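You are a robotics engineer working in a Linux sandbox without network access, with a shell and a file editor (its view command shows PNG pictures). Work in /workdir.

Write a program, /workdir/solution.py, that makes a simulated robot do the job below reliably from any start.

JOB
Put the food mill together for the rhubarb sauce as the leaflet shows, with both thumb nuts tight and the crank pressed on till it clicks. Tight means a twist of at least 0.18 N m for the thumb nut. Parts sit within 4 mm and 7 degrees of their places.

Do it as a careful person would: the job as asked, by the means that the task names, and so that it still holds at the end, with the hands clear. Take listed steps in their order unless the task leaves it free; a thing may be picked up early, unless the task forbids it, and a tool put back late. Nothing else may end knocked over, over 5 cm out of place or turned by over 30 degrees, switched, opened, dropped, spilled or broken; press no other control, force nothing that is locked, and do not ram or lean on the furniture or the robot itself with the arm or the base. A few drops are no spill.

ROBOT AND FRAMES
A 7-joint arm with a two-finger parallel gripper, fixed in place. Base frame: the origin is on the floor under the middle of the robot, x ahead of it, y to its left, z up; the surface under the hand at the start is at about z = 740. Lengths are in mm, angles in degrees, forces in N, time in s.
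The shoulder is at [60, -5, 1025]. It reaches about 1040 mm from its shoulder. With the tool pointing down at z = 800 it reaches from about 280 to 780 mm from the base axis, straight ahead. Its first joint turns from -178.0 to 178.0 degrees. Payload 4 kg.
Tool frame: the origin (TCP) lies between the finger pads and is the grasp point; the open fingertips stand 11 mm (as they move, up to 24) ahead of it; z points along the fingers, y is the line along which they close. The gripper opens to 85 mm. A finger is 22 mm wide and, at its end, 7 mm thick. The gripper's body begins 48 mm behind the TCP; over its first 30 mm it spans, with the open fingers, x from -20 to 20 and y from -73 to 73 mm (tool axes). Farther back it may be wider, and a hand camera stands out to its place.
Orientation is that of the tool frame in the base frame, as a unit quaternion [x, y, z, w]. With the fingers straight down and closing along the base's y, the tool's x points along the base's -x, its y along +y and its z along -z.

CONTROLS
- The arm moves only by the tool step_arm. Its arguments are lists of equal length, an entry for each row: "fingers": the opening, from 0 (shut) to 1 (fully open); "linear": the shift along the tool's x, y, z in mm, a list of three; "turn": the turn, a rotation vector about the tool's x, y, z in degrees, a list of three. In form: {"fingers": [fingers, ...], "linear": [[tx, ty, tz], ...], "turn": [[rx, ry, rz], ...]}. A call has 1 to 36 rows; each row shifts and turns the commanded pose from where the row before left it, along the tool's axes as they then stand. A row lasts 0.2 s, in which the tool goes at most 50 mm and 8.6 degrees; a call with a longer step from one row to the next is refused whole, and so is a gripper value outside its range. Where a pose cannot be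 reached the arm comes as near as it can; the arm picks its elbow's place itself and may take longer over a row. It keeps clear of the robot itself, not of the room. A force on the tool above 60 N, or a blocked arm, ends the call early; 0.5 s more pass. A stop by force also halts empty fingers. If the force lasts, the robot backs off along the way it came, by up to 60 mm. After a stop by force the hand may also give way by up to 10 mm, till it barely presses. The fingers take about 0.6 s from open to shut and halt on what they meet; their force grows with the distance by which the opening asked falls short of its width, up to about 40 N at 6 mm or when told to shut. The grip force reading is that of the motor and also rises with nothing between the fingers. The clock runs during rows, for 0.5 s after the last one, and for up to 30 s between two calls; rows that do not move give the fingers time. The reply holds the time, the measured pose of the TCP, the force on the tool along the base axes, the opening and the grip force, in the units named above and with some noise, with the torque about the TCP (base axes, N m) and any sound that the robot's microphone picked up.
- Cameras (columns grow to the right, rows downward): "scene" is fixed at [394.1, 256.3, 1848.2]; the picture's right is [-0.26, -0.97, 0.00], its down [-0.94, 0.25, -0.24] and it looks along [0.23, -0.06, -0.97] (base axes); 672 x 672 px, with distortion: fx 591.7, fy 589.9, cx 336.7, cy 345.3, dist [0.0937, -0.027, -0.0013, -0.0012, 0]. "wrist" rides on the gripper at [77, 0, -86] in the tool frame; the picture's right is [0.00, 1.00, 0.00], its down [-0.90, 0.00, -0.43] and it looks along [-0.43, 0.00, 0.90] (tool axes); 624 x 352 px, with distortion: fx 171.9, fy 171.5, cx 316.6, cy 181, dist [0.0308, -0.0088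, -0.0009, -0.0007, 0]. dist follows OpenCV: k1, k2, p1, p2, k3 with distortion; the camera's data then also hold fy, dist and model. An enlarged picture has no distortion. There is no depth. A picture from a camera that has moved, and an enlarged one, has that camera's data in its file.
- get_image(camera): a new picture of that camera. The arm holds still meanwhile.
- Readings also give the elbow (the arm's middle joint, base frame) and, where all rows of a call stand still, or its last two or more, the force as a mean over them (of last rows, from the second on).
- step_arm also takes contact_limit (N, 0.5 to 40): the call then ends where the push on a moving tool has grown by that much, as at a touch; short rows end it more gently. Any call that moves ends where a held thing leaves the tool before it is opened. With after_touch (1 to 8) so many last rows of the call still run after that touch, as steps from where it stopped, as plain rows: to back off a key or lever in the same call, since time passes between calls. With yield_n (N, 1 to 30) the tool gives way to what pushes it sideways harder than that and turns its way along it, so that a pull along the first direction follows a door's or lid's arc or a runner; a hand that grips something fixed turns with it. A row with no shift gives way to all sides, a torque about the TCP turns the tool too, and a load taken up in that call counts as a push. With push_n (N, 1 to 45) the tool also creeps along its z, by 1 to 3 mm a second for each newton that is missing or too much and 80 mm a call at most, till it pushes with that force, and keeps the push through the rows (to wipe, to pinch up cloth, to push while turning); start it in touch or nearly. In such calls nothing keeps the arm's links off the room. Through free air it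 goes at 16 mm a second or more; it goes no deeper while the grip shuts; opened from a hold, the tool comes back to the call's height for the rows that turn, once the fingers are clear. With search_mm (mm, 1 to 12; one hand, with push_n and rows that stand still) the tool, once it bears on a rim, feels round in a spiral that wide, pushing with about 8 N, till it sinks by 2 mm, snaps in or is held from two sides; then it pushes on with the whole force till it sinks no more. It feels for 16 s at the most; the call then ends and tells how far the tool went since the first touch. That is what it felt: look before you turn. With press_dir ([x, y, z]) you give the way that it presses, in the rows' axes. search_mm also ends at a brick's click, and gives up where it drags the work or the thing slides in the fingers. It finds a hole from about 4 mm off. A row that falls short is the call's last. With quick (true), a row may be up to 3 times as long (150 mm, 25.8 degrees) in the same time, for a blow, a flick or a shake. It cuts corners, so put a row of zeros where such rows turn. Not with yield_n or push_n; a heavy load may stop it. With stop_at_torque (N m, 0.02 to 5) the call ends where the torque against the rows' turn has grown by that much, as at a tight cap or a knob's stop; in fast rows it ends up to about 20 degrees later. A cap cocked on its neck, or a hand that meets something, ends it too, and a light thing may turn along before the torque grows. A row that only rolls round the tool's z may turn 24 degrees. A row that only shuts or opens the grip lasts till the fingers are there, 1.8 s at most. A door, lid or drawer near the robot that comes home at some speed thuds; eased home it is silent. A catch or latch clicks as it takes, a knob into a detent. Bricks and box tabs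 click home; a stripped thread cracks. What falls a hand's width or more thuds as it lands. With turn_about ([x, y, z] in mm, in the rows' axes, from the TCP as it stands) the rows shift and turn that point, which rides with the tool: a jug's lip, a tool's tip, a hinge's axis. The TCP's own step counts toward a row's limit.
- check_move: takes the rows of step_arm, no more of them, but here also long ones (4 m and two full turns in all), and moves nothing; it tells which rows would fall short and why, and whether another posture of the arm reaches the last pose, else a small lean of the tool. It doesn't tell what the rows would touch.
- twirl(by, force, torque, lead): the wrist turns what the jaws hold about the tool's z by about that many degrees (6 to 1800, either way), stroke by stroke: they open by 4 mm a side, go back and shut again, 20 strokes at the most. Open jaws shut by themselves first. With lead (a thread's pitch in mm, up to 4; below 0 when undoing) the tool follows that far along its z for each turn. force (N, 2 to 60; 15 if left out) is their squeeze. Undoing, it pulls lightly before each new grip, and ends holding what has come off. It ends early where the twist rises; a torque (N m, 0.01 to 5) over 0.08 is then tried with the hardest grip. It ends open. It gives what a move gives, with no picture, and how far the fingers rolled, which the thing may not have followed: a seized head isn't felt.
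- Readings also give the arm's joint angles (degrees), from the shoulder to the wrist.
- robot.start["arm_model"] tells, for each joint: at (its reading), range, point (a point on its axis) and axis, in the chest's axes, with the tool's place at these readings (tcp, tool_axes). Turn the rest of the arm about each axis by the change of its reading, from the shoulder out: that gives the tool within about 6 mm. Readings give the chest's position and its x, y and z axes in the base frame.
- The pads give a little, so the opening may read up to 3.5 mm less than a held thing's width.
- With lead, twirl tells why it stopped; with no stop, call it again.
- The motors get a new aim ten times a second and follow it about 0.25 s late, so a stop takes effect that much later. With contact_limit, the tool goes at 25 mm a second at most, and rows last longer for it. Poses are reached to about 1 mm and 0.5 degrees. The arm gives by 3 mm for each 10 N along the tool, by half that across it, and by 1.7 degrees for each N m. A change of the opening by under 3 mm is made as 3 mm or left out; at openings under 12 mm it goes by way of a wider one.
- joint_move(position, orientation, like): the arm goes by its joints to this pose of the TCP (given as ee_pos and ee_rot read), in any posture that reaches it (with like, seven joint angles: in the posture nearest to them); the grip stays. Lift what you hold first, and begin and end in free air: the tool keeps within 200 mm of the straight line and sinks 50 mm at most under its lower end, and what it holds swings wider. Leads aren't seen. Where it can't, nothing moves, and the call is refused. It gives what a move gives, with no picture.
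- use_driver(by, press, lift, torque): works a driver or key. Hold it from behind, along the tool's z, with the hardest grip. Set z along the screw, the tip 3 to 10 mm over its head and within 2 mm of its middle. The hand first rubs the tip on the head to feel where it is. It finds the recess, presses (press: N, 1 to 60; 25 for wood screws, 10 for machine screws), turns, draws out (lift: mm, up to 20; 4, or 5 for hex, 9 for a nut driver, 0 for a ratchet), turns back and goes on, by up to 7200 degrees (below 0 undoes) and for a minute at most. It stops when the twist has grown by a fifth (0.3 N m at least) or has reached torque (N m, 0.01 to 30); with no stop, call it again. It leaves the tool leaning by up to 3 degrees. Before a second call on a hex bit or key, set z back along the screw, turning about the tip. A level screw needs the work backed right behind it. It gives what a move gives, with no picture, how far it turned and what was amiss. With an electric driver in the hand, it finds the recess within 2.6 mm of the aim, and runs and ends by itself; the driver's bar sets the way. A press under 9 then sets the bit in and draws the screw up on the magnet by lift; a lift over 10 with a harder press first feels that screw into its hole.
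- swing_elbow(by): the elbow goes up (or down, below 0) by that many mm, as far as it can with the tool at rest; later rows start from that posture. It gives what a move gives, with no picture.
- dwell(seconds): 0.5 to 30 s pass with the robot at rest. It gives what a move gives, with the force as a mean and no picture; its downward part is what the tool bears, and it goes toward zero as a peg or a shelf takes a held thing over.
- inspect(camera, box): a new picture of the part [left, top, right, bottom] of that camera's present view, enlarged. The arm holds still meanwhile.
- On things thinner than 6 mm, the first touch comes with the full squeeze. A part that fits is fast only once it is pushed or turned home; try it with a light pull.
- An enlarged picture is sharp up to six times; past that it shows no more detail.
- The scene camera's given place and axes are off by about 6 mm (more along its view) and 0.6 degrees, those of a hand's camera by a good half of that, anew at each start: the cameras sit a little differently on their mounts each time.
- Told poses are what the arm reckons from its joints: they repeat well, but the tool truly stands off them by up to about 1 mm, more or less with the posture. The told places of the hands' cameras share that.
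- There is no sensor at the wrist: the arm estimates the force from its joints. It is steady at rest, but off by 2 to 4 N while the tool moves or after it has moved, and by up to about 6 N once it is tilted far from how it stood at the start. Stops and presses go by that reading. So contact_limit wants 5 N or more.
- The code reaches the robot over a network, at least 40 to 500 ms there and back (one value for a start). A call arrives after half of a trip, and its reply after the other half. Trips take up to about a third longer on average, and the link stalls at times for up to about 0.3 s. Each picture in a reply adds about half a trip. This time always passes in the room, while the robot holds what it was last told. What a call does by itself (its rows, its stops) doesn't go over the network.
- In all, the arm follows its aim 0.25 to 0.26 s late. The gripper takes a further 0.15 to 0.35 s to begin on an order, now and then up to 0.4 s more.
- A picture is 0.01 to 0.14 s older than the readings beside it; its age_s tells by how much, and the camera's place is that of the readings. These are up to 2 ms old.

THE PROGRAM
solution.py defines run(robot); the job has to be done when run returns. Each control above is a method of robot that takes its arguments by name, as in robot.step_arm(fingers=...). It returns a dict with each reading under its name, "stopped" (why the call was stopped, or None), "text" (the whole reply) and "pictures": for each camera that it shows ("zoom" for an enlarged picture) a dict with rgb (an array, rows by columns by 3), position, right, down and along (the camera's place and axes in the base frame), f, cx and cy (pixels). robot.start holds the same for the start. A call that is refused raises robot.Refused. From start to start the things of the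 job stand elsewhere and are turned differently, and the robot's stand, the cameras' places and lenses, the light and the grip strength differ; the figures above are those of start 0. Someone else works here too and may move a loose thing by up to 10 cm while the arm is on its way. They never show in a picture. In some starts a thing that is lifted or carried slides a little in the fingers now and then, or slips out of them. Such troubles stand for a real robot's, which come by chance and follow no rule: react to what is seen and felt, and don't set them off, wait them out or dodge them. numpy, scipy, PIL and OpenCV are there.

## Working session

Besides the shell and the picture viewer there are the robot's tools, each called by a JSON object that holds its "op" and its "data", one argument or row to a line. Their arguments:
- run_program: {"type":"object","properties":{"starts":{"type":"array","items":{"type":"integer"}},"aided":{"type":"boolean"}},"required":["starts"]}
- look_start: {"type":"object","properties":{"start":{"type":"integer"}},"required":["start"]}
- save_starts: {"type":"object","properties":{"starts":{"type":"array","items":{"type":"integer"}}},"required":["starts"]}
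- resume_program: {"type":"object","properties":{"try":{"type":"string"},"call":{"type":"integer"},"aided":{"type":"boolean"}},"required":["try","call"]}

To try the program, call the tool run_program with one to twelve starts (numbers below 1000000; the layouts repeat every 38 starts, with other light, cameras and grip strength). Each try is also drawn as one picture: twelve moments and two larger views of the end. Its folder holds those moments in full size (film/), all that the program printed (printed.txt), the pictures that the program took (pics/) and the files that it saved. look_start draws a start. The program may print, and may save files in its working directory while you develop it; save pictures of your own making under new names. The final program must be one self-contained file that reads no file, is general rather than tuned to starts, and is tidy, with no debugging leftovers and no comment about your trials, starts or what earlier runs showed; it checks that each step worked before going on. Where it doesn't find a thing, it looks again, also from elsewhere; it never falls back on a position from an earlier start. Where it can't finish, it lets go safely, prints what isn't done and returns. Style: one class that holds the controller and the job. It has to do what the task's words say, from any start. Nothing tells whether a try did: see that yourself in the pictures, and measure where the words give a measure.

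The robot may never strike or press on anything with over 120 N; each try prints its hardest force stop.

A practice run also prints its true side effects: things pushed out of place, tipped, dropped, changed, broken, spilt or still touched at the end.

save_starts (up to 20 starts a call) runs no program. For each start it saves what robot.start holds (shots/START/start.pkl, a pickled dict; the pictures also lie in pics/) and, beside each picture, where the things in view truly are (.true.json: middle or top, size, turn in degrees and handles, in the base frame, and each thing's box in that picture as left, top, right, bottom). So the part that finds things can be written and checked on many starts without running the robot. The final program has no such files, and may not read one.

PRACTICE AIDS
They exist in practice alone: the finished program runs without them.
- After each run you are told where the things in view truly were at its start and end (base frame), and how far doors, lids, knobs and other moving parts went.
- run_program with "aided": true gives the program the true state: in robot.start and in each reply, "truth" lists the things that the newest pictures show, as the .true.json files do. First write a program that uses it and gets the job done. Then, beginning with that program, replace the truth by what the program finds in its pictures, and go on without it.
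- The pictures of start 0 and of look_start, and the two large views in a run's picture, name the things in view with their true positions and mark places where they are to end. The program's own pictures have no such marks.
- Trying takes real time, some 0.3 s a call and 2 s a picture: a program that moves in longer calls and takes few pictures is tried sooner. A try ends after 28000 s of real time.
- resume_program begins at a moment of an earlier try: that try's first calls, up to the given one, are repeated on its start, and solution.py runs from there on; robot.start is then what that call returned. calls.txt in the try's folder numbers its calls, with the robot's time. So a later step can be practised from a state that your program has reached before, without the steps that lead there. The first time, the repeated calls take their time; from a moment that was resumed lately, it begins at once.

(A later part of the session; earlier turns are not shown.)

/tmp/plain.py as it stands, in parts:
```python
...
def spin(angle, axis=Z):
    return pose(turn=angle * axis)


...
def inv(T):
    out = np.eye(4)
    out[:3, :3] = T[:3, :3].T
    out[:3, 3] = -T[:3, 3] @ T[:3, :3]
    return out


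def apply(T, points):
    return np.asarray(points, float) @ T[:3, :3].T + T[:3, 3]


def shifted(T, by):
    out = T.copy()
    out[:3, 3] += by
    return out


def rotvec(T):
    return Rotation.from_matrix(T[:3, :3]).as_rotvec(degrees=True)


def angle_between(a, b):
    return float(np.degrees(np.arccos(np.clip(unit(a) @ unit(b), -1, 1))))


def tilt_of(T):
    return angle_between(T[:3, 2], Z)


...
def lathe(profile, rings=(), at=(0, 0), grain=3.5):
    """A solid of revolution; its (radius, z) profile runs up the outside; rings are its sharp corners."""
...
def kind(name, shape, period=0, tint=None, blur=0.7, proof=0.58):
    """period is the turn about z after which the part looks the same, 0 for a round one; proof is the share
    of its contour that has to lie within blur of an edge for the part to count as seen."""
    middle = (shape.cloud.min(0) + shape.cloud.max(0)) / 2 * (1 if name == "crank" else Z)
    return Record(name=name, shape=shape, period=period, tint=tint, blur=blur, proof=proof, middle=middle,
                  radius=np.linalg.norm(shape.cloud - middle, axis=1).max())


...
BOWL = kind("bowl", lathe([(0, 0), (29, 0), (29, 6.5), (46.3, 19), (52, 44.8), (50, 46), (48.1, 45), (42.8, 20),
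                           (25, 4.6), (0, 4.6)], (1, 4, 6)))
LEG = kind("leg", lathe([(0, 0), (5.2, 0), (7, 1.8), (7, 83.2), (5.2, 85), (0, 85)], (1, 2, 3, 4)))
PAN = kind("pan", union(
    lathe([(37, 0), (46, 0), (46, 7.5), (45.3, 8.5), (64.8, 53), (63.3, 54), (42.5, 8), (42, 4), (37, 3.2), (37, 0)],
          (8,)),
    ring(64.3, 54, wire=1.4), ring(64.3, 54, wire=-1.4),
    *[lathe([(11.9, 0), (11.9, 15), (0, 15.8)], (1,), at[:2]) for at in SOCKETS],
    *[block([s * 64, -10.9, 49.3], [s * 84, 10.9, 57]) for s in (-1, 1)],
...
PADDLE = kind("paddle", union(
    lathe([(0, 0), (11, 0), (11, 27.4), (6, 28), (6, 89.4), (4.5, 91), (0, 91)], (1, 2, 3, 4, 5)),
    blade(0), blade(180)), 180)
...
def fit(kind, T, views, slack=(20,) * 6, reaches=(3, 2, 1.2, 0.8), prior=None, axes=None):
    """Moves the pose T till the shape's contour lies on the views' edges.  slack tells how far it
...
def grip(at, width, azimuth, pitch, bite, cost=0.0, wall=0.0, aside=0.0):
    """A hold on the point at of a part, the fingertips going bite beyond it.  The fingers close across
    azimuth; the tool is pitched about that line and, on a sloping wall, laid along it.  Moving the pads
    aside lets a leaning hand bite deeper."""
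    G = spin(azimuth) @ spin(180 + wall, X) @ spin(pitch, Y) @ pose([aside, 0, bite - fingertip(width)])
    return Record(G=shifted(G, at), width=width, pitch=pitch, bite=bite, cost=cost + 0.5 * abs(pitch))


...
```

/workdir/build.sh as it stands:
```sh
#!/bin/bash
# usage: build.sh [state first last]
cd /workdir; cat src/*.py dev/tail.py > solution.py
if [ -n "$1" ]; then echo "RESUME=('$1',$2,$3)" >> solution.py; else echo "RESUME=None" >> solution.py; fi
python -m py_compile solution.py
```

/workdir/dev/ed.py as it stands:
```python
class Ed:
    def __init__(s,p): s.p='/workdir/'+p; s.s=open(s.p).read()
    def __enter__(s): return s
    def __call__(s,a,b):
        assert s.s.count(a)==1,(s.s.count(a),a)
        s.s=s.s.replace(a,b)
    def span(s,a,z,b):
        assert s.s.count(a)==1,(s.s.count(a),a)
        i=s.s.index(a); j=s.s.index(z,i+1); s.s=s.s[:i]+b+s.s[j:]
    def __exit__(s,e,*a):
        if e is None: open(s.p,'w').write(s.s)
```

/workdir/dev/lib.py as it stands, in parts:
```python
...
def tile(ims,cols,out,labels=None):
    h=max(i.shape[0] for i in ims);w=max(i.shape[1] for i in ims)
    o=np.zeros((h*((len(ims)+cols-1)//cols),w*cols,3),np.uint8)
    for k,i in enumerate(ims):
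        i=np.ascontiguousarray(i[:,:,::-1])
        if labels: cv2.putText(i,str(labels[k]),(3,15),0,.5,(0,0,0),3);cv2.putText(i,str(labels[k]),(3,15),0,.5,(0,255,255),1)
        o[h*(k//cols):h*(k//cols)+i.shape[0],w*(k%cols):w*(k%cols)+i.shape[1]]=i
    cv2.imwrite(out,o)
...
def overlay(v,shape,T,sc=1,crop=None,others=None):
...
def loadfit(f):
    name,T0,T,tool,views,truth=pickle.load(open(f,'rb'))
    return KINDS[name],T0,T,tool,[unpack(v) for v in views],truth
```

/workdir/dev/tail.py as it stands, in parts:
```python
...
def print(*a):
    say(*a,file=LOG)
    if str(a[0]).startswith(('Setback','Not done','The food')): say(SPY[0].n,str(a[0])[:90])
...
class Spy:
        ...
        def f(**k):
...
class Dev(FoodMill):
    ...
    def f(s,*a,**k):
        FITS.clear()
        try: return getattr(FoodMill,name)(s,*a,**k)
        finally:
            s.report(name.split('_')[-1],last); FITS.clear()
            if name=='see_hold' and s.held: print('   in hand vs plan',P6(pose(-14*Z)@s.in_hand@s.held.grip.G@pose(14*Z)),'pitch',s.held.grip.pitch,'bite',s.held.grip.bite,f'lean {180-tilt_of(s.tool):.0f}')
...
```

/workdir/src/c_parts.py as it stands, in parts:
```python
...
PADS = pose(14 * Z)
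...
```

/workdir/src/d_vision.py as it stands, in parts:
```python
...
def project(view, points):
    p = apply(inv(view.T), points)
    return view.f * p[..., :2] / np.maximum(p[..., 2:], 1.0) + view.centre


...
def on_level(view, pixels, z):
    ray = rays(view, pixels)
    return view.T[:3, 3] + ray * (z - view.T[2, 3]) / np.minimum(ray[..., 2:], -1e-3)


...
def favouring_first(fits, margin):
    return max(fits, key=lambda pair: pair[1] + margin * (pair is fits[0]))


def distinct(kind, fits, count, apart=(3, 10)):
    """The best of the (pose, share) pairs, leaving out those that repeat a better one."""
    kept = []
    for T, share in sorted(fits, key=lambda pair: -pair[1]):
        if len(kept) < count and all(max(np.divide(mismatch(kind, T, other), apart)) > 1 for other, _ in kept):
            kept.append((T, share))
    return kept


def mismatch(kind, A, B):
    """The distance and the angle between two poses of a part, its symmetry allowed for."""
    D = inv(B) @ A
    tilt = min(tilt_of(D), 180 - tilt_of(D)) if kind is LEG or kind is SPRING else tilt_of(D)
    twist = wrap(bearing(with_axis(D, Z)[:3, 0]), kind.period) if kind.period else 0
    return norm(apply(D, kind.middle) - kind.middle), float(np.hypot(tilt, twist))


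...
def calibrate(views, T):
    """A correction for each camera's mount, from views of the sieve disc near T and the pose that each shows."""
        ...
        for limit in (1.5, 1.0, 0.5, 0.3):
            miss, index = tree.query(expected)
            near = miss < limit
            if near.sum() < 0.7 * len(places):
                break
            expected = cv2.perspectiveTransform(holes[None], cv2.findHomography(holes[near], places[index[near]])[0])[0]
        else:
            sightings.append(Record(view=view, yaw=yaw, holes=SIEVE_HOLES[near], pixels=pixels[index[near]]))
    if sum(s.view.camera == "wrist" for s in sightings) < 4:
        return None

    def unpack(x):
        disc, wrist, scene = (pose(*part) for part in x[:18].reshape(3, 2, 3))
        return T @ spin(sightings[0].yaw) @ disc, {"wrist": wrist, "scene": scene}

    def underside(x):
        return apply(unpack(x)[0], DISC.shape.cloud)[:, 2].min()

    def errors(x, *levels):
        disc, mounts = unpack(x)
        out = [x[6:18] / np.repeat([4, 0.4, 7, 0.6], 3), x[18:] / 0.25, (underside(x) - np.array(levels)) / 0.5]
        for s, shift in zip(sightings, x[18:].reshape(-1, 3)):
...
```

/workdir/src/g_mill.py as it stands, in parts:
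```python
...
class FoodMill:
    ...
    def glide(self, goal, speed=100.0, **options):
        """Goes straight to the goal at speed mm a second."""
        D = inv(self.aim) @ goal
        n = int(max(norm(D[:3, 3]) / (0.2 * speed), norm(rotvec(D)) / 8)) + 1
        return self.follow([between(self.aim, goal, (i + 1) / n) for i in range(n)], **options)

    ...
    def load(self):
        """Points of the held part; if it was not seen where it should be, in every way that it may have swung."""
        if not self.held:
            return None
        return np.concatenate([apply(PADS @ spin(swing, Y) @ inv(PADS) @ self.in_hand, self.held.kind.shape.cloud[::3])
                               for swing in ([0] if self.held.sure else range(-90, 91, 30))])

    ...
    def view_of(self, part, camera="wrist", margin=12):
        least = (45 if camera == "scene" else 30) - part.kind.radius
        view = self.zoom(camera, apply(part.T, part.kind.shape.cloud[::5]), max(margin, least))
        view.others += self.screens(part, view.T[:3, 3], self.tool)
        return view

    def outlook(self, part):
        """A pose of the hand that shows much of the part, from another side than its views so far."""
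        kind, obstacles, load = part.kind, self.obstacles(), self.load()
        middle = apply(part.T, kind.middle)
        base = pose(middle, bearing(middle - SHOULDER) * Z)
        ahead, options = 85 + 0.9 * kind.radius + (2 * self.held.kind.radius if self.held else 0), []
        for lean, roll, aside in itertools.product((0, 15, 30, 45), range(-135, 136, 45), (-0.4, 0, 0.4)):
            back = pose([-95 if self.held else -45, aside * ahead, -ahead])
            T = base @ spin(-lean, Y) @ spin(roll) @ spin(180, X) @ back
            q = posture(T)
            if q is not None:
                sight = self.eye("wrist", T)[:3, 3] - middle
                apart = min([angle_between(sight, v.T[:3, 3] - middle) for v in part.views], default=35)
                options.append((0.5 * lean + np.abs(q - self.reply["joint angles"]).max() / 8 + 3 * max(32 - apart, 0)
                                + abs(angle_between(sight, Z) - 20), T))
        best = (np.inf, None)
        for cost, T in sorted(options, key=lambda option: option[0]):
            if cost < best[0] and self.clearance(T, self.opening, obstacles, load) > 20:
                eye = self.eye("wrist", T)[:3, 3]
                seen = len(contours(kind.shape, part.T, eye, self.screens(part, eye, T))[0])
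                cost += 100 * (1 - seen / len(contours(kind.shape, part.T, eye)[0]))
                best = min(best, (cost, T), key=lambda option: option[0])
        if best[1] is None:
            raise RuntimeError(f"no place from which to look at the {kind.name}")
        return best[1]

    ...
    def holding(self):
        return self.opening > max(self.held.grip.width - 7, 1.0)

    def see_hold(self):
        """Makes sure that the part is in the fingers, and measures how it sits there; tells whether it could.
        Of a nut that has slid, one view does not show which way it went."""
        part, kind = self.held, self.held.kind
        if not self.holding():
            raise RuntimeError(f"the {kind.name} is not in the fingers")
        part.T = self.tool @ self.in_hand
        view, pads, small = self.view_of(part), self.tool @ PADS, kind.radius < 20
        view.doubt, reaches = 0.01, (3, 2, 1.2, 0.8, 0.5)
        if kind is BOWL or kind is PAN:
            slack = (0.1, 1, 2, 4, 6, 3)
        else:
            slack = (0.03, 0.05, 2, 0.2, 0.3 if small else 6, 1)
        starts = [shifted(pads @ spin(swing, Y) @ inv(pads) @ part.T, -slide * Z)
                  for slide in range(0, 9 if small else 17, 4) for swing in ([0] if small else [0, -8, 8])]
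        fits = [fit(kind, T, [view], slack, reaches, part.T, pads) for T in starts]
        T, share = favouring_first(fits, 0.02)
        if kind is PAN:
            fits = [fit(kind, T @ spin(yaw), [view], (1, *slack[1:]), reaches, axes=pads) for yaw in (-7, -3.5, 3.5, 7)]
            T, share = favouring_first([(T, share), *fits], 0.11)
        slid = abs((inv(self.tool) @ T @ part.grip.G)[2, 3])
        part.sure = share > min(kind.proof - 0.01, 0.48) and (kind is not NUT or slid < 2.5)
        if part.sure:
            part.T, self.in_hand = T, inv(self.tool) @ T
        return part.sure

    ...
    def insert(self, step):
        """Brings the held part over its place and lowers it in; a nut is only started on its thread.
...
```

```bash
cd /workdir && cat src/f_find.py && cat > dev/leg1.py <<'E'
exec(open('/workdir/dev/lib.py').read())
from multiprocessing import Pool
LEG2=kind("leg", lathe([(0, 0), (5.2, 0), *[(7, z) for z in np.linspace(1.8, 83.2, 9)], (5.2, 85), (0, 85)], (1, 2, -3, -2)))
def one(f):
    d=pickle.load(open(f,'rb'))
    if d[0]!='leg': return
    k,T0,T,tool,views,truth=loadfit(f)
    a=fit(LEG,T,views,(.01,)*6,(0.8,))[1]; b=fit(LEG2,T,views,(.01,)*6,(0.8,))[1]
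    return f.split('/')[-1][5:-4],round(a,2),round(b,2),f.split('/')[-3],f.split('/')[-1][:4],round(tilt_of(T)),[round(angle_between(v.T[:3,3]-apply(T,k.middle),Z)) for v in views]
fs=[f for r in ('047','049','050','051') for t in ('measure','hold','pre') for f in glob.glob(f'/workdir/runs/{r}_*/v/*_{t}.pkl') if int(f.split('/')[-1][:4])<(330 if '153' not in f and '201' not in f else 900)]
with Pool(8) as p: R=[r for r in p.map(one,fs) if r]
for tag in ('measure','hold','pre'):
    r=sorted([x for x in R if x[0]==tag],key=lambda x:x[2]); print(tag,len(r),np.percentile([x[1] for x in r],[10,50,90]),np.percentile([x[2] for x in r],[10,50,90]))
    for x in r[(14 if tag=='measure' else 0):(36 if tag=='measure' else 8)]: print('  ',*x[1:])
E
nproc; time python dev/leg1.py
```

```text
# ---------------------------------------------------------------- finding things on the table

WORK_AREA = np.array([[240, -480, BOARD], [1080, 750, BOARD]])
TABLE_MIDDLE, TABLE_REACH = np.array([190, 250, 0]), np.array([405, 600, 50])  # from the parts board


def reproject(tiles, T, points, grain):
    """The tiles of one camera, joined as a camera in the same place with the pose T would see the points,
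    at grain mm a pixel."""
    view = Record(**vars(tiles[0]) | dict(T=T, f=apply(inv(T), points)[:, 2].mean() / grain, centre=0, fields={}))
    pixels = project(view, points)
    view.centre, size = -pixels.min(0), np.ptp(pixels, axis=0).astype(int)
    view.rgb = np.zeros((size[1], size[0], 3), np.uint8)
    for tile in tiles:
        A, B = (np.array([[v.f, 0, v.centre[0]], [0, v.f, v.centre[1]], Z]) @ v.T[:3, :3].T for v in (view, tile))
        cv2.warpPerspective(tile.rgb, A @ np.linalg.inv(B), size, view.rgb, borderMode=cv2.BORDER_TRANSPARENT)
    return view


def plan_view(tiles):
    """The work area as from straight above, at 1.2 mm a pixel; open marks what is not yet accounted for."""
    view = reproject(tiles, frame(tiles[0].T[:3, 3], -X, -Z), WORK_AREA, 0.6)
    plan = shrunk(view, view.rgb, 0.5)
    unseen = cv2.erode(np.uint8(plan.rgb.max(2) == 0), dot(5))
    plan.open = 1 - cv2.dilate(unseen, dot(17))
    return plan


def close_view(tiles, point, radius):
    eye = tiles[0].T
    T = frame(eye[:3, 3], eye[:3, 1], point - eye[:3, 3])
    diagonal = radius * (T[:3, 0] + T[:3, 1])
    return reproject(tiles, T, [point - diagonal, point + diagonal], 0.3 + radius / 800)


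def sweep(kind, plan, turns, level, size):
    """Tries the thing in these turns all over the plan; gives the best (pose, score) in each square of that size."""
    steps, limit = np.arange(-size / 2, size / 2, 2.0), np.array(plan.rgb.shape[1::-1])[:, None] - 1
    maps = np.int16((plan.maps - 0.6 * plan.maps.mean(0, dtype=np.float32)) * plan.open)
    low, high = np.sort(on_level(plan, [[0, 0], limit[:, 0]], level), axis=0)[:, :2]
    trials = []
    for x, y in itertools.product(*[np.arange(a + size / 2, b + size / 2, size) for a, b in zip(low, high)]):
        for turn in turns:
            T = shifted(turn, [x, y, level])
            points, pixels, bins = stencil(plan, kind, T, 90)
            moves = (plan.f / (plan.T[2, 3] - points[:, 2]))[:, None, None] * steps
            index = np.clip(np.round(pixels[..., None] - moves), 0, limit).astype(int)
            score = sum(maps[k, v, u[-1]:u[0] + 1][:, u - u[-1]] for k, (u, v) in zip(bins, index))
            row, column = np.unravel_index(score.argmax(), score.shape)
            trials.append((shifted(T, [steps[row], steps[column], 0]), score.max() / (len(bins) + 8)))
    return trials


def greenness(plan, points):
    """The share of the points at which the plan is greener than it mostly is."""
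    r, g, _ = log_colours(plan.rgb[::4, ::4])
    green = g - r > np.median((g - r)[plan.open[::4, ::4] > 0]) + 0.15
    return sample(np.float32(green), project(plan, points)[None] / 4).mean()


def greyness(plan):
    """Small patches that are darker than the ground or bluer than any mixture of the table's and the boards' hues."""
    r, g, b = colours = log_colours(plan.rgb)
    hues = np.dstack([r - g, g - b])
    ranked = hues[plan.open > 0][np.argsort((r - g)[plan.open > 0])]
    green, brown = (np.median(share, axis=0) for share in (ranked[:len(ranked) // 8], ranked[len(ranked) // 2:]))
    bluer = np.clip(((hues - green) @ unit((brown - green)[::-1] * [1, -1]) - 0.06) / 0.12, 0, 1)
    darker = np.clip((log_colours(cv2.medianBlur(plan.rgb, 61)) - colours).mean(0), 0, 0.7)
    grey = cv2.morphologyEx(np.maximum(bluer * (darker + 0.4), darker - 0.45) / 2, cv2.MORPH_CLOSE, dot(5))
    return cv2.morphologyEx(cv2.morphologyEx(grey * plan.open, cv2.MORPH_OPEN, dot(7)), cv2.MORPH_TOPHAT, dot(35))


def blobs(kind, plan, count):
    """Where the plan has patches that look most like this small part, and how much so, up to 1."""
    if kind is SPRING:
        likeness = goldness(plan.rgb, 7)
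    elif kind is NUT:
        likeness = greyness(plan)
    else:
        r, g, b = log_colours(plan.rgb)
        likeness = np.clip(np.minimum(r - g, r - 2 * g + b) - 0.35, 0, 0.3) / 0.3
    likeness, found = cv2.GaussianBlur(likeness * plan.open, (0, 0), 20 if kind is PADDLE else 5), []
    while len(found) < count and likeness.max() > 0.03:
        _, value, _, pixel = cv2.minMaxLoc(likeness)
        found.append((on_level(plan, pixel, BOARD + 9), value))
        cv2.circle(likeness, pixel, int(kind.radius * 0.7) + 10, 0, -1)
    return found


def leads(kind, plan, count, boards):
    """Where to look closer for things of this kind: (middle, turns to try, leeway, merit) each."""
    if kind.name in ("paddle", "crank", "spring", "thumb nut"):
        for point, likeness in blobs(kind, plan, 2 * count + 1):
            yield point + (kind is PADDLE) * 33 * Z, rest_turns(kind), 6 + kind.radius / 2, min(likeness, 0.4)
        return
    for pan_board in boards if kind is LEG else ():
        for holder in HOLDERS:
            yield apply(pan_board.T, holder + LEG.middle), [pose()], 10, 0.1
    yaws = {"leaflet": range(-30, 31, 2), "parts board": range(-14, 15, 2), "bridge": range(0, 180, 4)}.get(kind.name)
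    level = TABLE if kind.radius > 150 or kind is STAND else BOARD + 7 * (kind is BRIDGE)
    size = {"leg": 50, "parts board": 156}.get(kind.name, 310)
    searches = [sweep(kind, plan, [spin(yaw) for yaw in yaws or [0]], level, size)]
    if kind is PARTS_BOARD:
        searches = [[(T, score) for T, score in searches[0] if greenness(plan, apply(T, kind.shape.cloud)) > 0.5]]
    if kind is LEG:
        searches.append(sweep(kind, plan, [spin(yaw) @ spin(90, Y) for yaw in range(0, 180, 6)], BOARD + 3, 310))
    for trials in searches:
        for T, _ in distinct(kind, trials, count + 2, (25, 360)):
            turns = [spin(a) @ pose(turn=rotvec(T)) for a in range(-3, 4)]
            yield apply(T, kind.middle), turns if kind.radius > 150 or kind is LEG else rest_turns(kind), 10, 0


def candidates(kind, tiles, plan, count, boards):
    """Things in the pictures that may be of this kind."""
    found = []
    for point, turns, window, merit in leads(kind, plan, count, boards):
        view = close_view(tiles, point, kind.radius + window + 8)
        T, share = recognise(kind, view, point, turns, window)[0]
        rivals = [mismatch(kind, T, other.T)[0] < 12 + kind.radius / 3 for other in found]
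        if share > 0.4 and all(other.merit < share + merit for other in itertools.compress(found, rivals)):
            found = [other for other, rival in zip(found, rivals) if not rival]
            found.append(Record(kind=kind, T=T, merit=share + merit, sure=share > 0.68, views=[view], fitted=False))
        if sum(thing.sure for thing in found) >= count and kind is not NUT:
            break
    return found


def strike_out(plan, points, radius):
    for pixel in np.round(project(plan, points)).astype(int).tolist():
        cv2.circle(plan.open, pixel, radius, 0, -1)
2
measure 322 [0.83 0.89 0.95] [0.84 0.9  0.95]
   0.57 0.45 047_start153 0381 157 [19, 21]
   0.6 0.46 047_start153 0541 12 [13, 29]
   0.59 0.46 047_start153 0586 26 [19, 22]
   0.52 0.46 051_start201 0277 170 [16, 15]
   0.54 0.47 051_start201 0383 14 [15, 17]
   0.61 0.53 051_start201 0331 16 [14, 18]
   0.61 0.54 051_start201 0314 13 [11, 21]
   0.65 0.56 051_start201 0348 164 [19, 13]
   0.67 0.57 051_start201 0366 12 [13, 31]
   0.66 0.58 051_start201 0241 14 [12, 21]
   0.65 0.63 051_start201 0260 12 [18, 14]
   0.75 0.66 051_start201 0478 2 [17, 15]
   0.78 0.82 049_start172 0293 85 [24, 15]
   0.83 0.82 049_start172 0321 0 [16, 16]
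   0.82 0.83 047_start153 0129 0 [15, 15]
   0.83 0.84 047_start153 0206 0 [16, 15]
   0.84 0.84 047_start152 0132 0 [16, 15]
   0.83 0.84 050_start177 0127 0 [15, 16]
   0.83 0.84 051_start201 0159 1 [19, 16]
   0.84 0.84 051_start208 0166 1 [14, 16]
   0.84 0.85 047_start154 0208 0 [16, 15]
   0.85 0.85 047_start152 0211 1 [16, 15]
hold 296 [0.8  0.85 0.89] [0.81 0.86 0.9 ]
   0.45 0.46 047_start153 0287 24 [35]
   0.63 0.61 050_start193 0215 0 [30]
   0.73 0.69 051_start201 0453 7 [26]
   0.69 0.71 047_start153 0257 96 [4]
   0.73 0.75 051_start208 0136 0 [30]
   0.77 0.76 047_start156 0212 0 [32]
   0.72 0.77 047_start153 0299 11 [9]
   0.77 0.77 047_start159 0176 0 [31]
pre 151 [0.84 0.88 0.9 ] [0.87 0.9  0.92]
   0.75 0.76 047_start160 0211 0 [20]
   0.78 0.77 047_start153 0255 97 [9]
   0.83 0.83 047_start154 0214 0 [19]
   0.8 0.83 049_start172 0221 0 [15]
   0.81 0.83 051_start208 0172 0 [23]
   0.81 0.84 049_start173 0206 0 [20]
   0.84 0.85 047_start153 0212 0 [19]
   0.84 0.85 049_start172 0300 95 [70]
real	0m14.593s
user	0m24.747s
sys	0m3.433s
```

```bash
cd /workdir && python - <<'E'
import sys
sys.path.insert(0,'/workdir/dev')
from ed import Ed
with Ed('src/c_parts.py') as e:
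    e('''LEG = kind("leg", lathe([(0, 0), (5.2, 0), (7, 1.8), (7, 83.2), (5.2, 85), (0, 85)], (1, 2, 3, 4)))
''','''LEG = kind("leg", lathe([(0, 0), (5.2, 0), *[(7, z) for z in np.linspace(1.8, 83.2, 9)], (5.2, 85), (0, 85)],
                        (1, 2, -3, -2)), proof=0.72)
''')
E
cat > dev/leg2.py <<'E'
exec(open('/workdir/dev/lib.py').read())
ims=[]
for f in ['051_start201/v/0453','047_start153/v/0287','047_start153/v/0299','050_start193/v/0215']:
    k,T0,T,tool,views,truth=loadfit(f'/workdir/runs/{f}_hold.pkl')
    pads=tool@PADS; out=[]
    for slide in range(0,17,4):
      for swing in range(-32,33,4):
        P,s=fit(k,shifted(pads@spin(swing,Y)@inv(pads)@T0,-slide*Z),views,(0.03,0.05,2,0.2,6,1),(3,2,1.2,.8,.5),T0,pads)
        D=inv(pads)@P@inv(T0)@pads
        out.append((round(s,2),slide,swing,D[:3,3].round(1).tolist(),rotvec(D).round(1).tolist(),P))
    out.sort(key=lambda o:-o[0]); print(f); seen=[]
    for o in out:
        key=round(o[4][1]/2)
        if key not in seen and len(seen)<5: seen.append(key); print('  ',o[:5])
    ims.append(overlay(views[0],k.shape,out[0][5],1.3))
tile(ims,2,'/workdir/t.png')
E
python dev/leg2.py
```

```text
051_start201/v/0453
   (0.74, 0, 4, [0.0, -0.0, -0.7], [0.2, 4.8, -0.4])
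   (0.73, 12, -4, [0.0, -0.0, 0.1], [0.5, -1.4, 0.3])
   (0.69, 0, 8, [0.0, -0.0, -1.0], [0.2, 7.2, -0.5])
   (0.67, 0, -20, [-0.0, -0.0, 1.1], [0.2, -7.8, 0.8])
   (0.66, 12, -28, [-0.0, 0.0, 1.9], [0.1, -12.3, 0.4])
047_start153/v/0287
   (0.89, 16, -4, [0.0, 0.0, 23.2], [-0.5, 0.1, 1.1])
   (0.6, 16, -12, [0.0, -0.0, 17.4], [0.4, -12.3, 0.2])
   (0.57, 16, -16, [0.0, -0.0, 16.7], [0.4, -13.3, 0.4])
   (0.52, 0, 20, [-0.0, -0.0, -1.6], [-0.2, -3.5, 0.1])
   (0.52, 12, -8, [0.0, 0.0, 0.5], [-0.2, -1.7, 0.4])
047_start153/v/0299
   (0.77, 4, 28, [0.0, 0.0, 3.2], [0.0, 10.5, 0.2])
   (0.76, 0, -16, [0.0, -0.0, 3.4], [0.1, 11.2, 0.2])
   (0.71, 4, 4, [0.0, 0.0, 2.8], [-0.1, 8.9, -0.2])
   (0.61, 0, -4, [0.0, 0.0, 2.3], [-0.1, 6.4, -0.3])
   (0.59, 0, -32, [-0.0, -0.0, 0.3], [-0.0, -14.7, -0.3])
050_start193/v/0215
   (0.65, 0, 0, [-0.0, 0.0, -1.5], [-0.1, -0.5, -0.0])
   (0.58, 0, 4, [-0.0, 0.0, -0.2], [-0.2, 6.5, 0.5])
   (0.57, 0, 8, [-0.0, 0.0, -0.2], [-0.1, 8.8, 0.4])
   (0.56, 0, 32, [0.0, 0.0, 0.1], [-0.1, 13.8, 0.5])
   (0.55, 0, -12, [-0.0, 0.0, -2.2], [-0.0, -4.1, -0.1])
```

View /workdir/t.png

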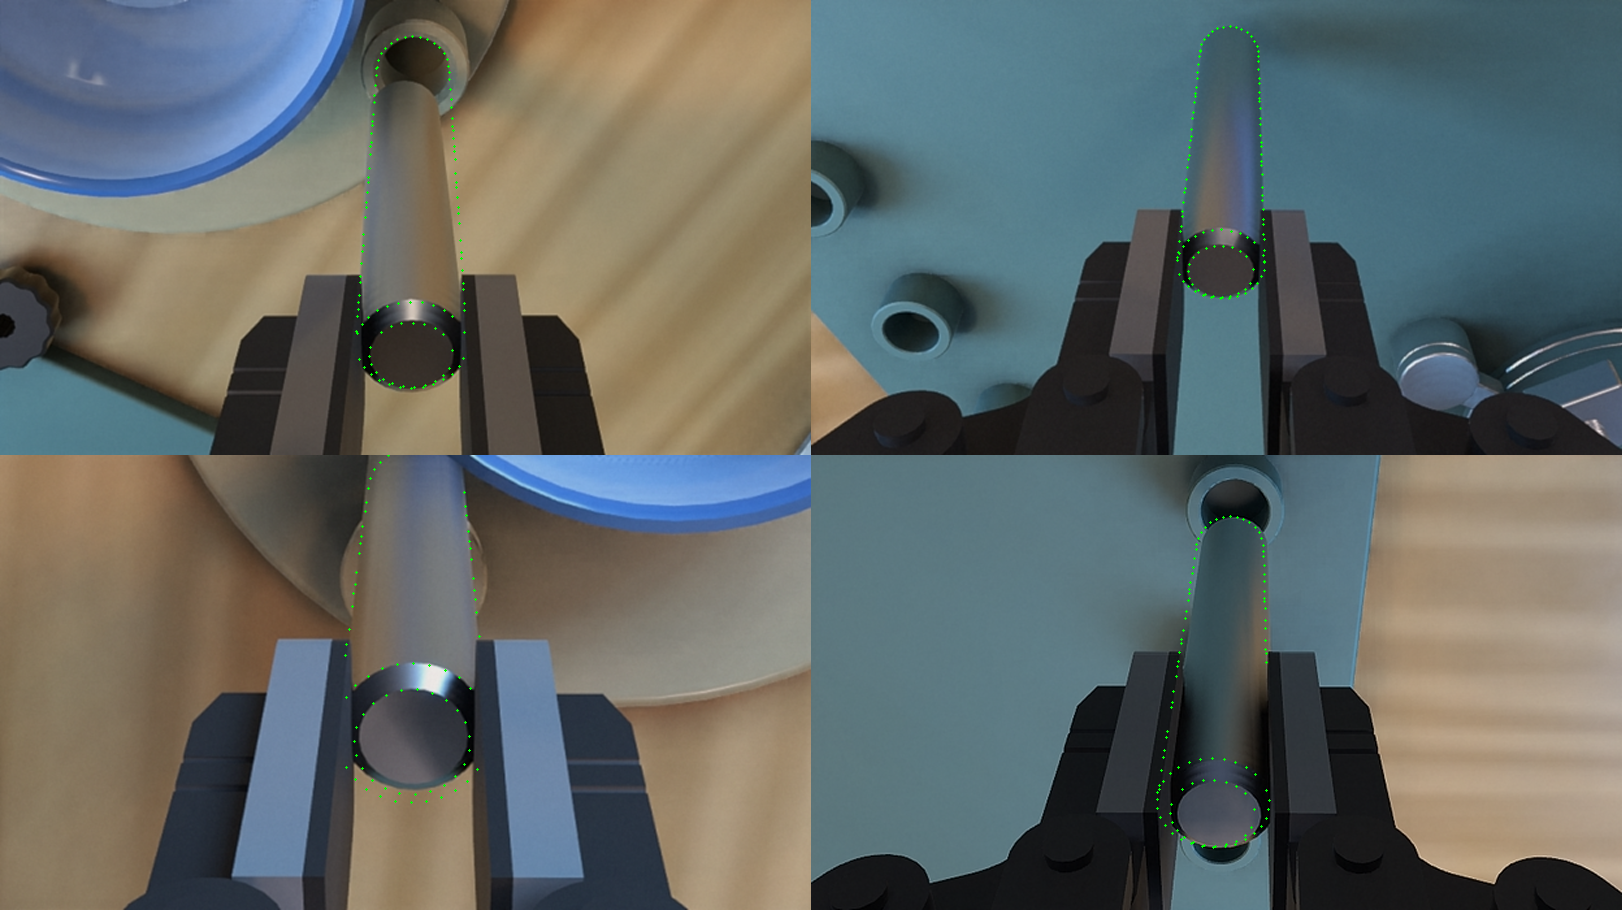

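```bash
cd /workdir && python - <<'E'
import sys
sys.path.insert(0,'/workdir/dev')
from ed import Ed
with Ed('src/d_vision.py') as e:
    e('''    if sum(s.view.camera == "wrist" for s in sightings) < 4:
        return None
''','''    if sum(s.view.camera == "wrist" for s in sightings) < 4:
        return None
    if all(s.view.camera == "wrist" for s in sightings):
        sightings += [Record(view=view, holes=3 * Z, pixels=project(view, apply(P, 3 * Z)))
                      for view, P in views if view.camera == "scene"]
''')
    e('''def distinct(kind, fits, count, apart=(3, 10)):''','''def fit_hold(kind, T, views, pads):
    """The (pose, share) of a part that was held at T, but may have slid or swung between the pads."""
    small, reaches = kind.radius < 20, (3, 2, 1.2, 0.8, 0.5)
    slack = (0.1, 1, 2, 4, 6, 3) if kind is BOWL or kind is PAN else (0.03, 0.05, 2, 0.2, 0.3 if small else 6, 1)
    slides = range(0, 9 if small else 25 if kind is LEG or kind is PADDLE else 17, 4)
    starts = [shifted(pads @ spin(swing, Y) @ inv(pads) @ T, -slide * Z)
              for slide in slides for swing in ([0] if small else [0, -8, 8, -3, 3])]
    best = favouring_first([fit(kind, start, views, slack, reaches, T, pads) for start in starts], 0.02)
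    turned = [fit(kind, best[0] @ spin(yaw), views, (1, *slack[1:]), reaches, axes=pads)
              for yaw in (-7, -3.5, 3.5, 7) if kind is PAN]
    return favouring_first([best, *turned], 0.11)


def distinct(kind, fits, count, apart=(3, 10)):''')
s=open('src/g_mill.py').read()
a=s.index('    def see_hold(self):'); b=s.index('        slid = abs((inv(self.tool) @ T @ part.grip.G)[2, 3])')
s=s[:a]+'''    def view_hold(self, margin):
        if not self.holding():
            raise RuntimeError(f"the {self.held.kind.name} is not in the fingers")
        self.held.T = self.tool @ self.in_hand
        view = self.view_of(self.held, margin=margin)
        view.doubt = 0.01
        return view

    def see_hold(self):
        """Makes sure that the part is in the fingers, and measures how it sits there; tells whether it could.
        If it seems to have moved, it is also viewed from higher up, against other ground.
        Of a nut that has slid, the views do not show which way it went."""
        part, kind, low, view = self.held, self.held.kind, self.tool, self.view_hold(12)
        T, share = fit_hold(kind, part.T, [view], low @ PADS)
        if max(mismatch(kind, T, part.T)) > 2.5:
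            self.glide(shifted(self.aim, 12 * Z), 30)
            D = self.tool @ inv(low)
            view.T, view.others = D @ view.T, [(shape, D @ P) for shape, P in view.others]
            views = [view, self.view_hold(20)]
            T, share = fit_hold(kind, part.T, views, self.tool @ PADS)
'''+s[b:]
open('src/g_mill.py','w').write(s)
with Ed('src/g_mill.py') as e:
    e('''                                + abs(angle_between(sight, Z) - 20), T))''','''                                + abs(angle_between(sight, Z) - 20) + abs(q[2]) + 3 * max(q[3] - 125, 0), T))''')
E
cat > dev/cal1.py <<'E'
exec(open('/workdir/dev/lib.py').read())
f=glob.glob('/workdir/runs/051_start201/v/*_cal.pkl')[0]
views,T=pickle.load(open(f,'rb')); views=[(unpack(v),P) for v,P in views]
r=calibrate(views,T); print({k:np.r_[v[:3,3],rotvec(v)] for k,v in r.items()})
v=views[0][0]; w=Record(T=v.T@r['scene'],f=v.f,centre=v.centre)
for p,t in (([493,428,790],[505,417]),([350,585,771],[364,571]),([343,14,793],[360,0]),([484,207,755],[499,194]),([604,-57,759],[620,-70])):
    print(on_level(w,project(v,p),p[2])[:2]-t)
E
python dev/cal1.py
grep -ah " swing " runs/05[01]_*/log.txt | sed -e 's/.*q\[//' -e 's/\].*//' | awk -F, '{n++; if($4>125)a++; if($3>10||$3<-10)b++} END{print n,a,b}'
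```

```text
{'wrist': array([ 2.24,  0.07, -1.66, -0.03,  0.04,  0.06]), 'scene': array([-2.04, -2.52, -0.19,  0.43, -0.34, -0.1 ])}
[1.93 4.82]
[-3.56  9.73]
[-1.78 -0.14]
[0.82 3.12]
[ 4.92 -2.99]
5498 162 618
```

```bash
cd /workdir && cat > dev/hold9.py <<'E'
exec(open('/workdir/dev/lib.py').read())
from multiprocessing import Pool
def one(f):
    k,T0,T,tool,views,truth=loadfit(f)
    if k is PAN: return
    t=time.process_time(); P,s=fit_hold(k,T0,views,tool@PADS)
    return k.name,f.split('/')[-3],f.split('/')[-1][:4],round(s,2),np.round(mismatch(k,P,T0),1),np.round(mismatch(k,T,T0),1),round(time.process_time()-t,1)
fs=[f for r in ('050','051') for f in glob.glob(f'/workdir/runs/{r}_*/v/*_hold.pkl')]
with Pool(2) as p: R=[r for r in p.map(one,fs) if r]
print(len(R),np.mean([r[-1] for r in R]))
for r in sorted(R,key=lambda r:r[:3]):
    if max(r[4])>2.5: print(*r)
E
time python dev/hold9.py
```

```text
624 0.22916666666666666
bowl 050_start176 0093 0.85 [3.4 1.1] [3.4 1.1] 0.2
bowl 050_start177 0093 0.82 [3.1 1.4] [3.1 1.4] 0.2
bowl 050_start190 0095 0.86 [2.8 1.1] [2.8 1.1] 0.2
bowl 050_start191 0142 0.84 [3.9 1.8] [3.9 1.8] 0.2
bowl 050_start191 0151 0.95 [5.6 1.1] [5.  1.3] 0.2
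bowl 050_start193 0093 0.92 [3.2 1.4] [3.2 1.4] 0.2
bowl 050_start194 0089 0.93 [2.9 1.5] [2.9 1.5] 0.3
bowl 050_start196 0102 0.91 [3.  1.1] [3.  1.1] 0.2
bowl 051_start198 0093 0.93 [2.7 1.3] [2.7 1.3] 0.3
bowl 051_start199 0095 0.9 [2.7 1.3] [2.7 1.3] 0.2
bowl 051_start200 0095 0.83 [3.4 1.3] [3.4 1.3] 0.2
bowl 051_start201 0089 0.89 [2.7 1.3] [2.7 1.3] 0.2
bowl 051_start202 0093 0.76 [3.  1.4] [3.  1.4] 0.2
bowl 051_start203 0095 0.92 [2.7 1.4] [2.7 1.4] 0.2
bowl 051_start204 0090 0.84 [3.  1.5] [3.  1.6] 0.3
bowl 051_start205 0097 0.82 [2.9 1.2] [2.9 1.2] 0.2
bowl 051_start206 0097 0.92 [3.1 1.2] [3.1 1.2] 0.2
bridge 050_start177 0449 0.71 [1.3 2.9] [1.3 2.9] 0.2
bridge 050_start178 0458 0.81 [0.4 4.7] [0.4 4.7] 0.2
bridge 050_start178 0466 0.89 [0.4 4.4] [0.4 4.4] 0.4
bridge 051_start204 0415 0.72 [0.7 4.8] [0.7 4.9] 0.2
bridge 051_start204 0429 0.9 [1.6 4.1] [1.6 4.2] 0.4
crank 050_start176 0786 0.75 [1.8 4.4] [2.3 5.9] 0.2
crank 050_start178 0864 0.73 [1.3 6.1] [1.4 6.2] 0.2
crank 050_start178 0872 0.85 [1.  3.2] [1.  3.2] 0.2
crank 050_start190 0886 0.75 [1.7 2.6] [1.7 2.4] 0.2
crank 050_start191 1003 0.78 [0.7 3.5] [0.7 3.5] 0.2
crank 050_start192 0935 0.8 [0.8 5.2] [0.8 5.2] 0.3
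crank 050_start192 0949 0.83 [1.7 3.1] [1.7 3.2] 0.2
crank 050_start194 0769 0.83 [1.8 3.1] [1.8 3.1] 0.3
crank 050_start194 0787 0.73 [1.5 4.4] [1.5 4.4] 0.3
crank 050_start195 0894 0.8 [0.5 3.9] [0.5 3.9] 0.3
crank 050_start195 0900 0.78 [0.9 4.1] [1.1 4.7] 0.3
crank 051_start197 0886 0.78 [1.1 3. ] [1.2 2.9] 0.2
crank 051_start197 0894 0.63 [4. 1.] [4.  0.9] 0.4
crank 051_start198 0797 0.77 [2.5 3.2] [2.5 3.2] 0.2
crank 051_start203 0806 0.83 [1.  3.3] [0.9 4. ] 0.2
crank 051_start203 0816 0.85 [0.3 2.9] [0.3 2.9] 0.2
crank 051_start204 0826 0.77 [1.1 3.6] [1.1 3.6] 0.2
crank 051_start205 0842 0.83 [1.4 3.5] [1.4 3.5] 0.2
crank 051_start208 0934 0.77 [0.6 3.1] [0.7 4. ] 0.2
crank 051_start208 0967 0.77 [1.  3.2] [1.  3.2] 0.4
leg 051_start200 0216 0.84 [2.7 0.9] [2.7 0.9] 0.3
leg 051_start201 0446 0.92 [20.1  0.5] [20.1  0.4] 0.3
leg 051_start201 0453 0.74 [4.1 4.8] [6.2 7.4] 0.3
sieve disc 050_start179 0375 0.9 [5.3 0.6] [5.3 0.6] 0.3
spring 050_start176 0375 0.62 [3.3 0. ] [3.3 0. ] 0.0
spring 050_start176 0383 0.57 [2.6 0. ] [2.6 0. ] 0.0
thumb nut 050_start192 0740 0.84 [4. 0.] [4. 0.] 0.1
thumb nut 050_start195 0698 0.89 [3.7 0. ] [3.7 0. ] 0.1
thumb nut 050_start195 0704 0.87 [3.9 0. ] [3.9 0. ] 0.0
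thumb nut 051_start197 0478 0.35 [2.8 0. ] [2.9 0. ] 0.0
thumb nut 051_start207 0543 0.9 [3.7 0. ] [3.7 0. ] 0.0
thumb nut 051_start208 0491 0.86 [3.6 0. ] [3.6 0. ] 0.0
thumb nut 051_start208 0537 0.86 [2.9 0. ] [2.9 0. ] 0.1
real	1m19.936s
user	2m33.450s
sys	0m2.449s
```

```bash
cd /workdir && ./build.sh && awk 'length>120' src/*.py
```

```text
(no output)
```

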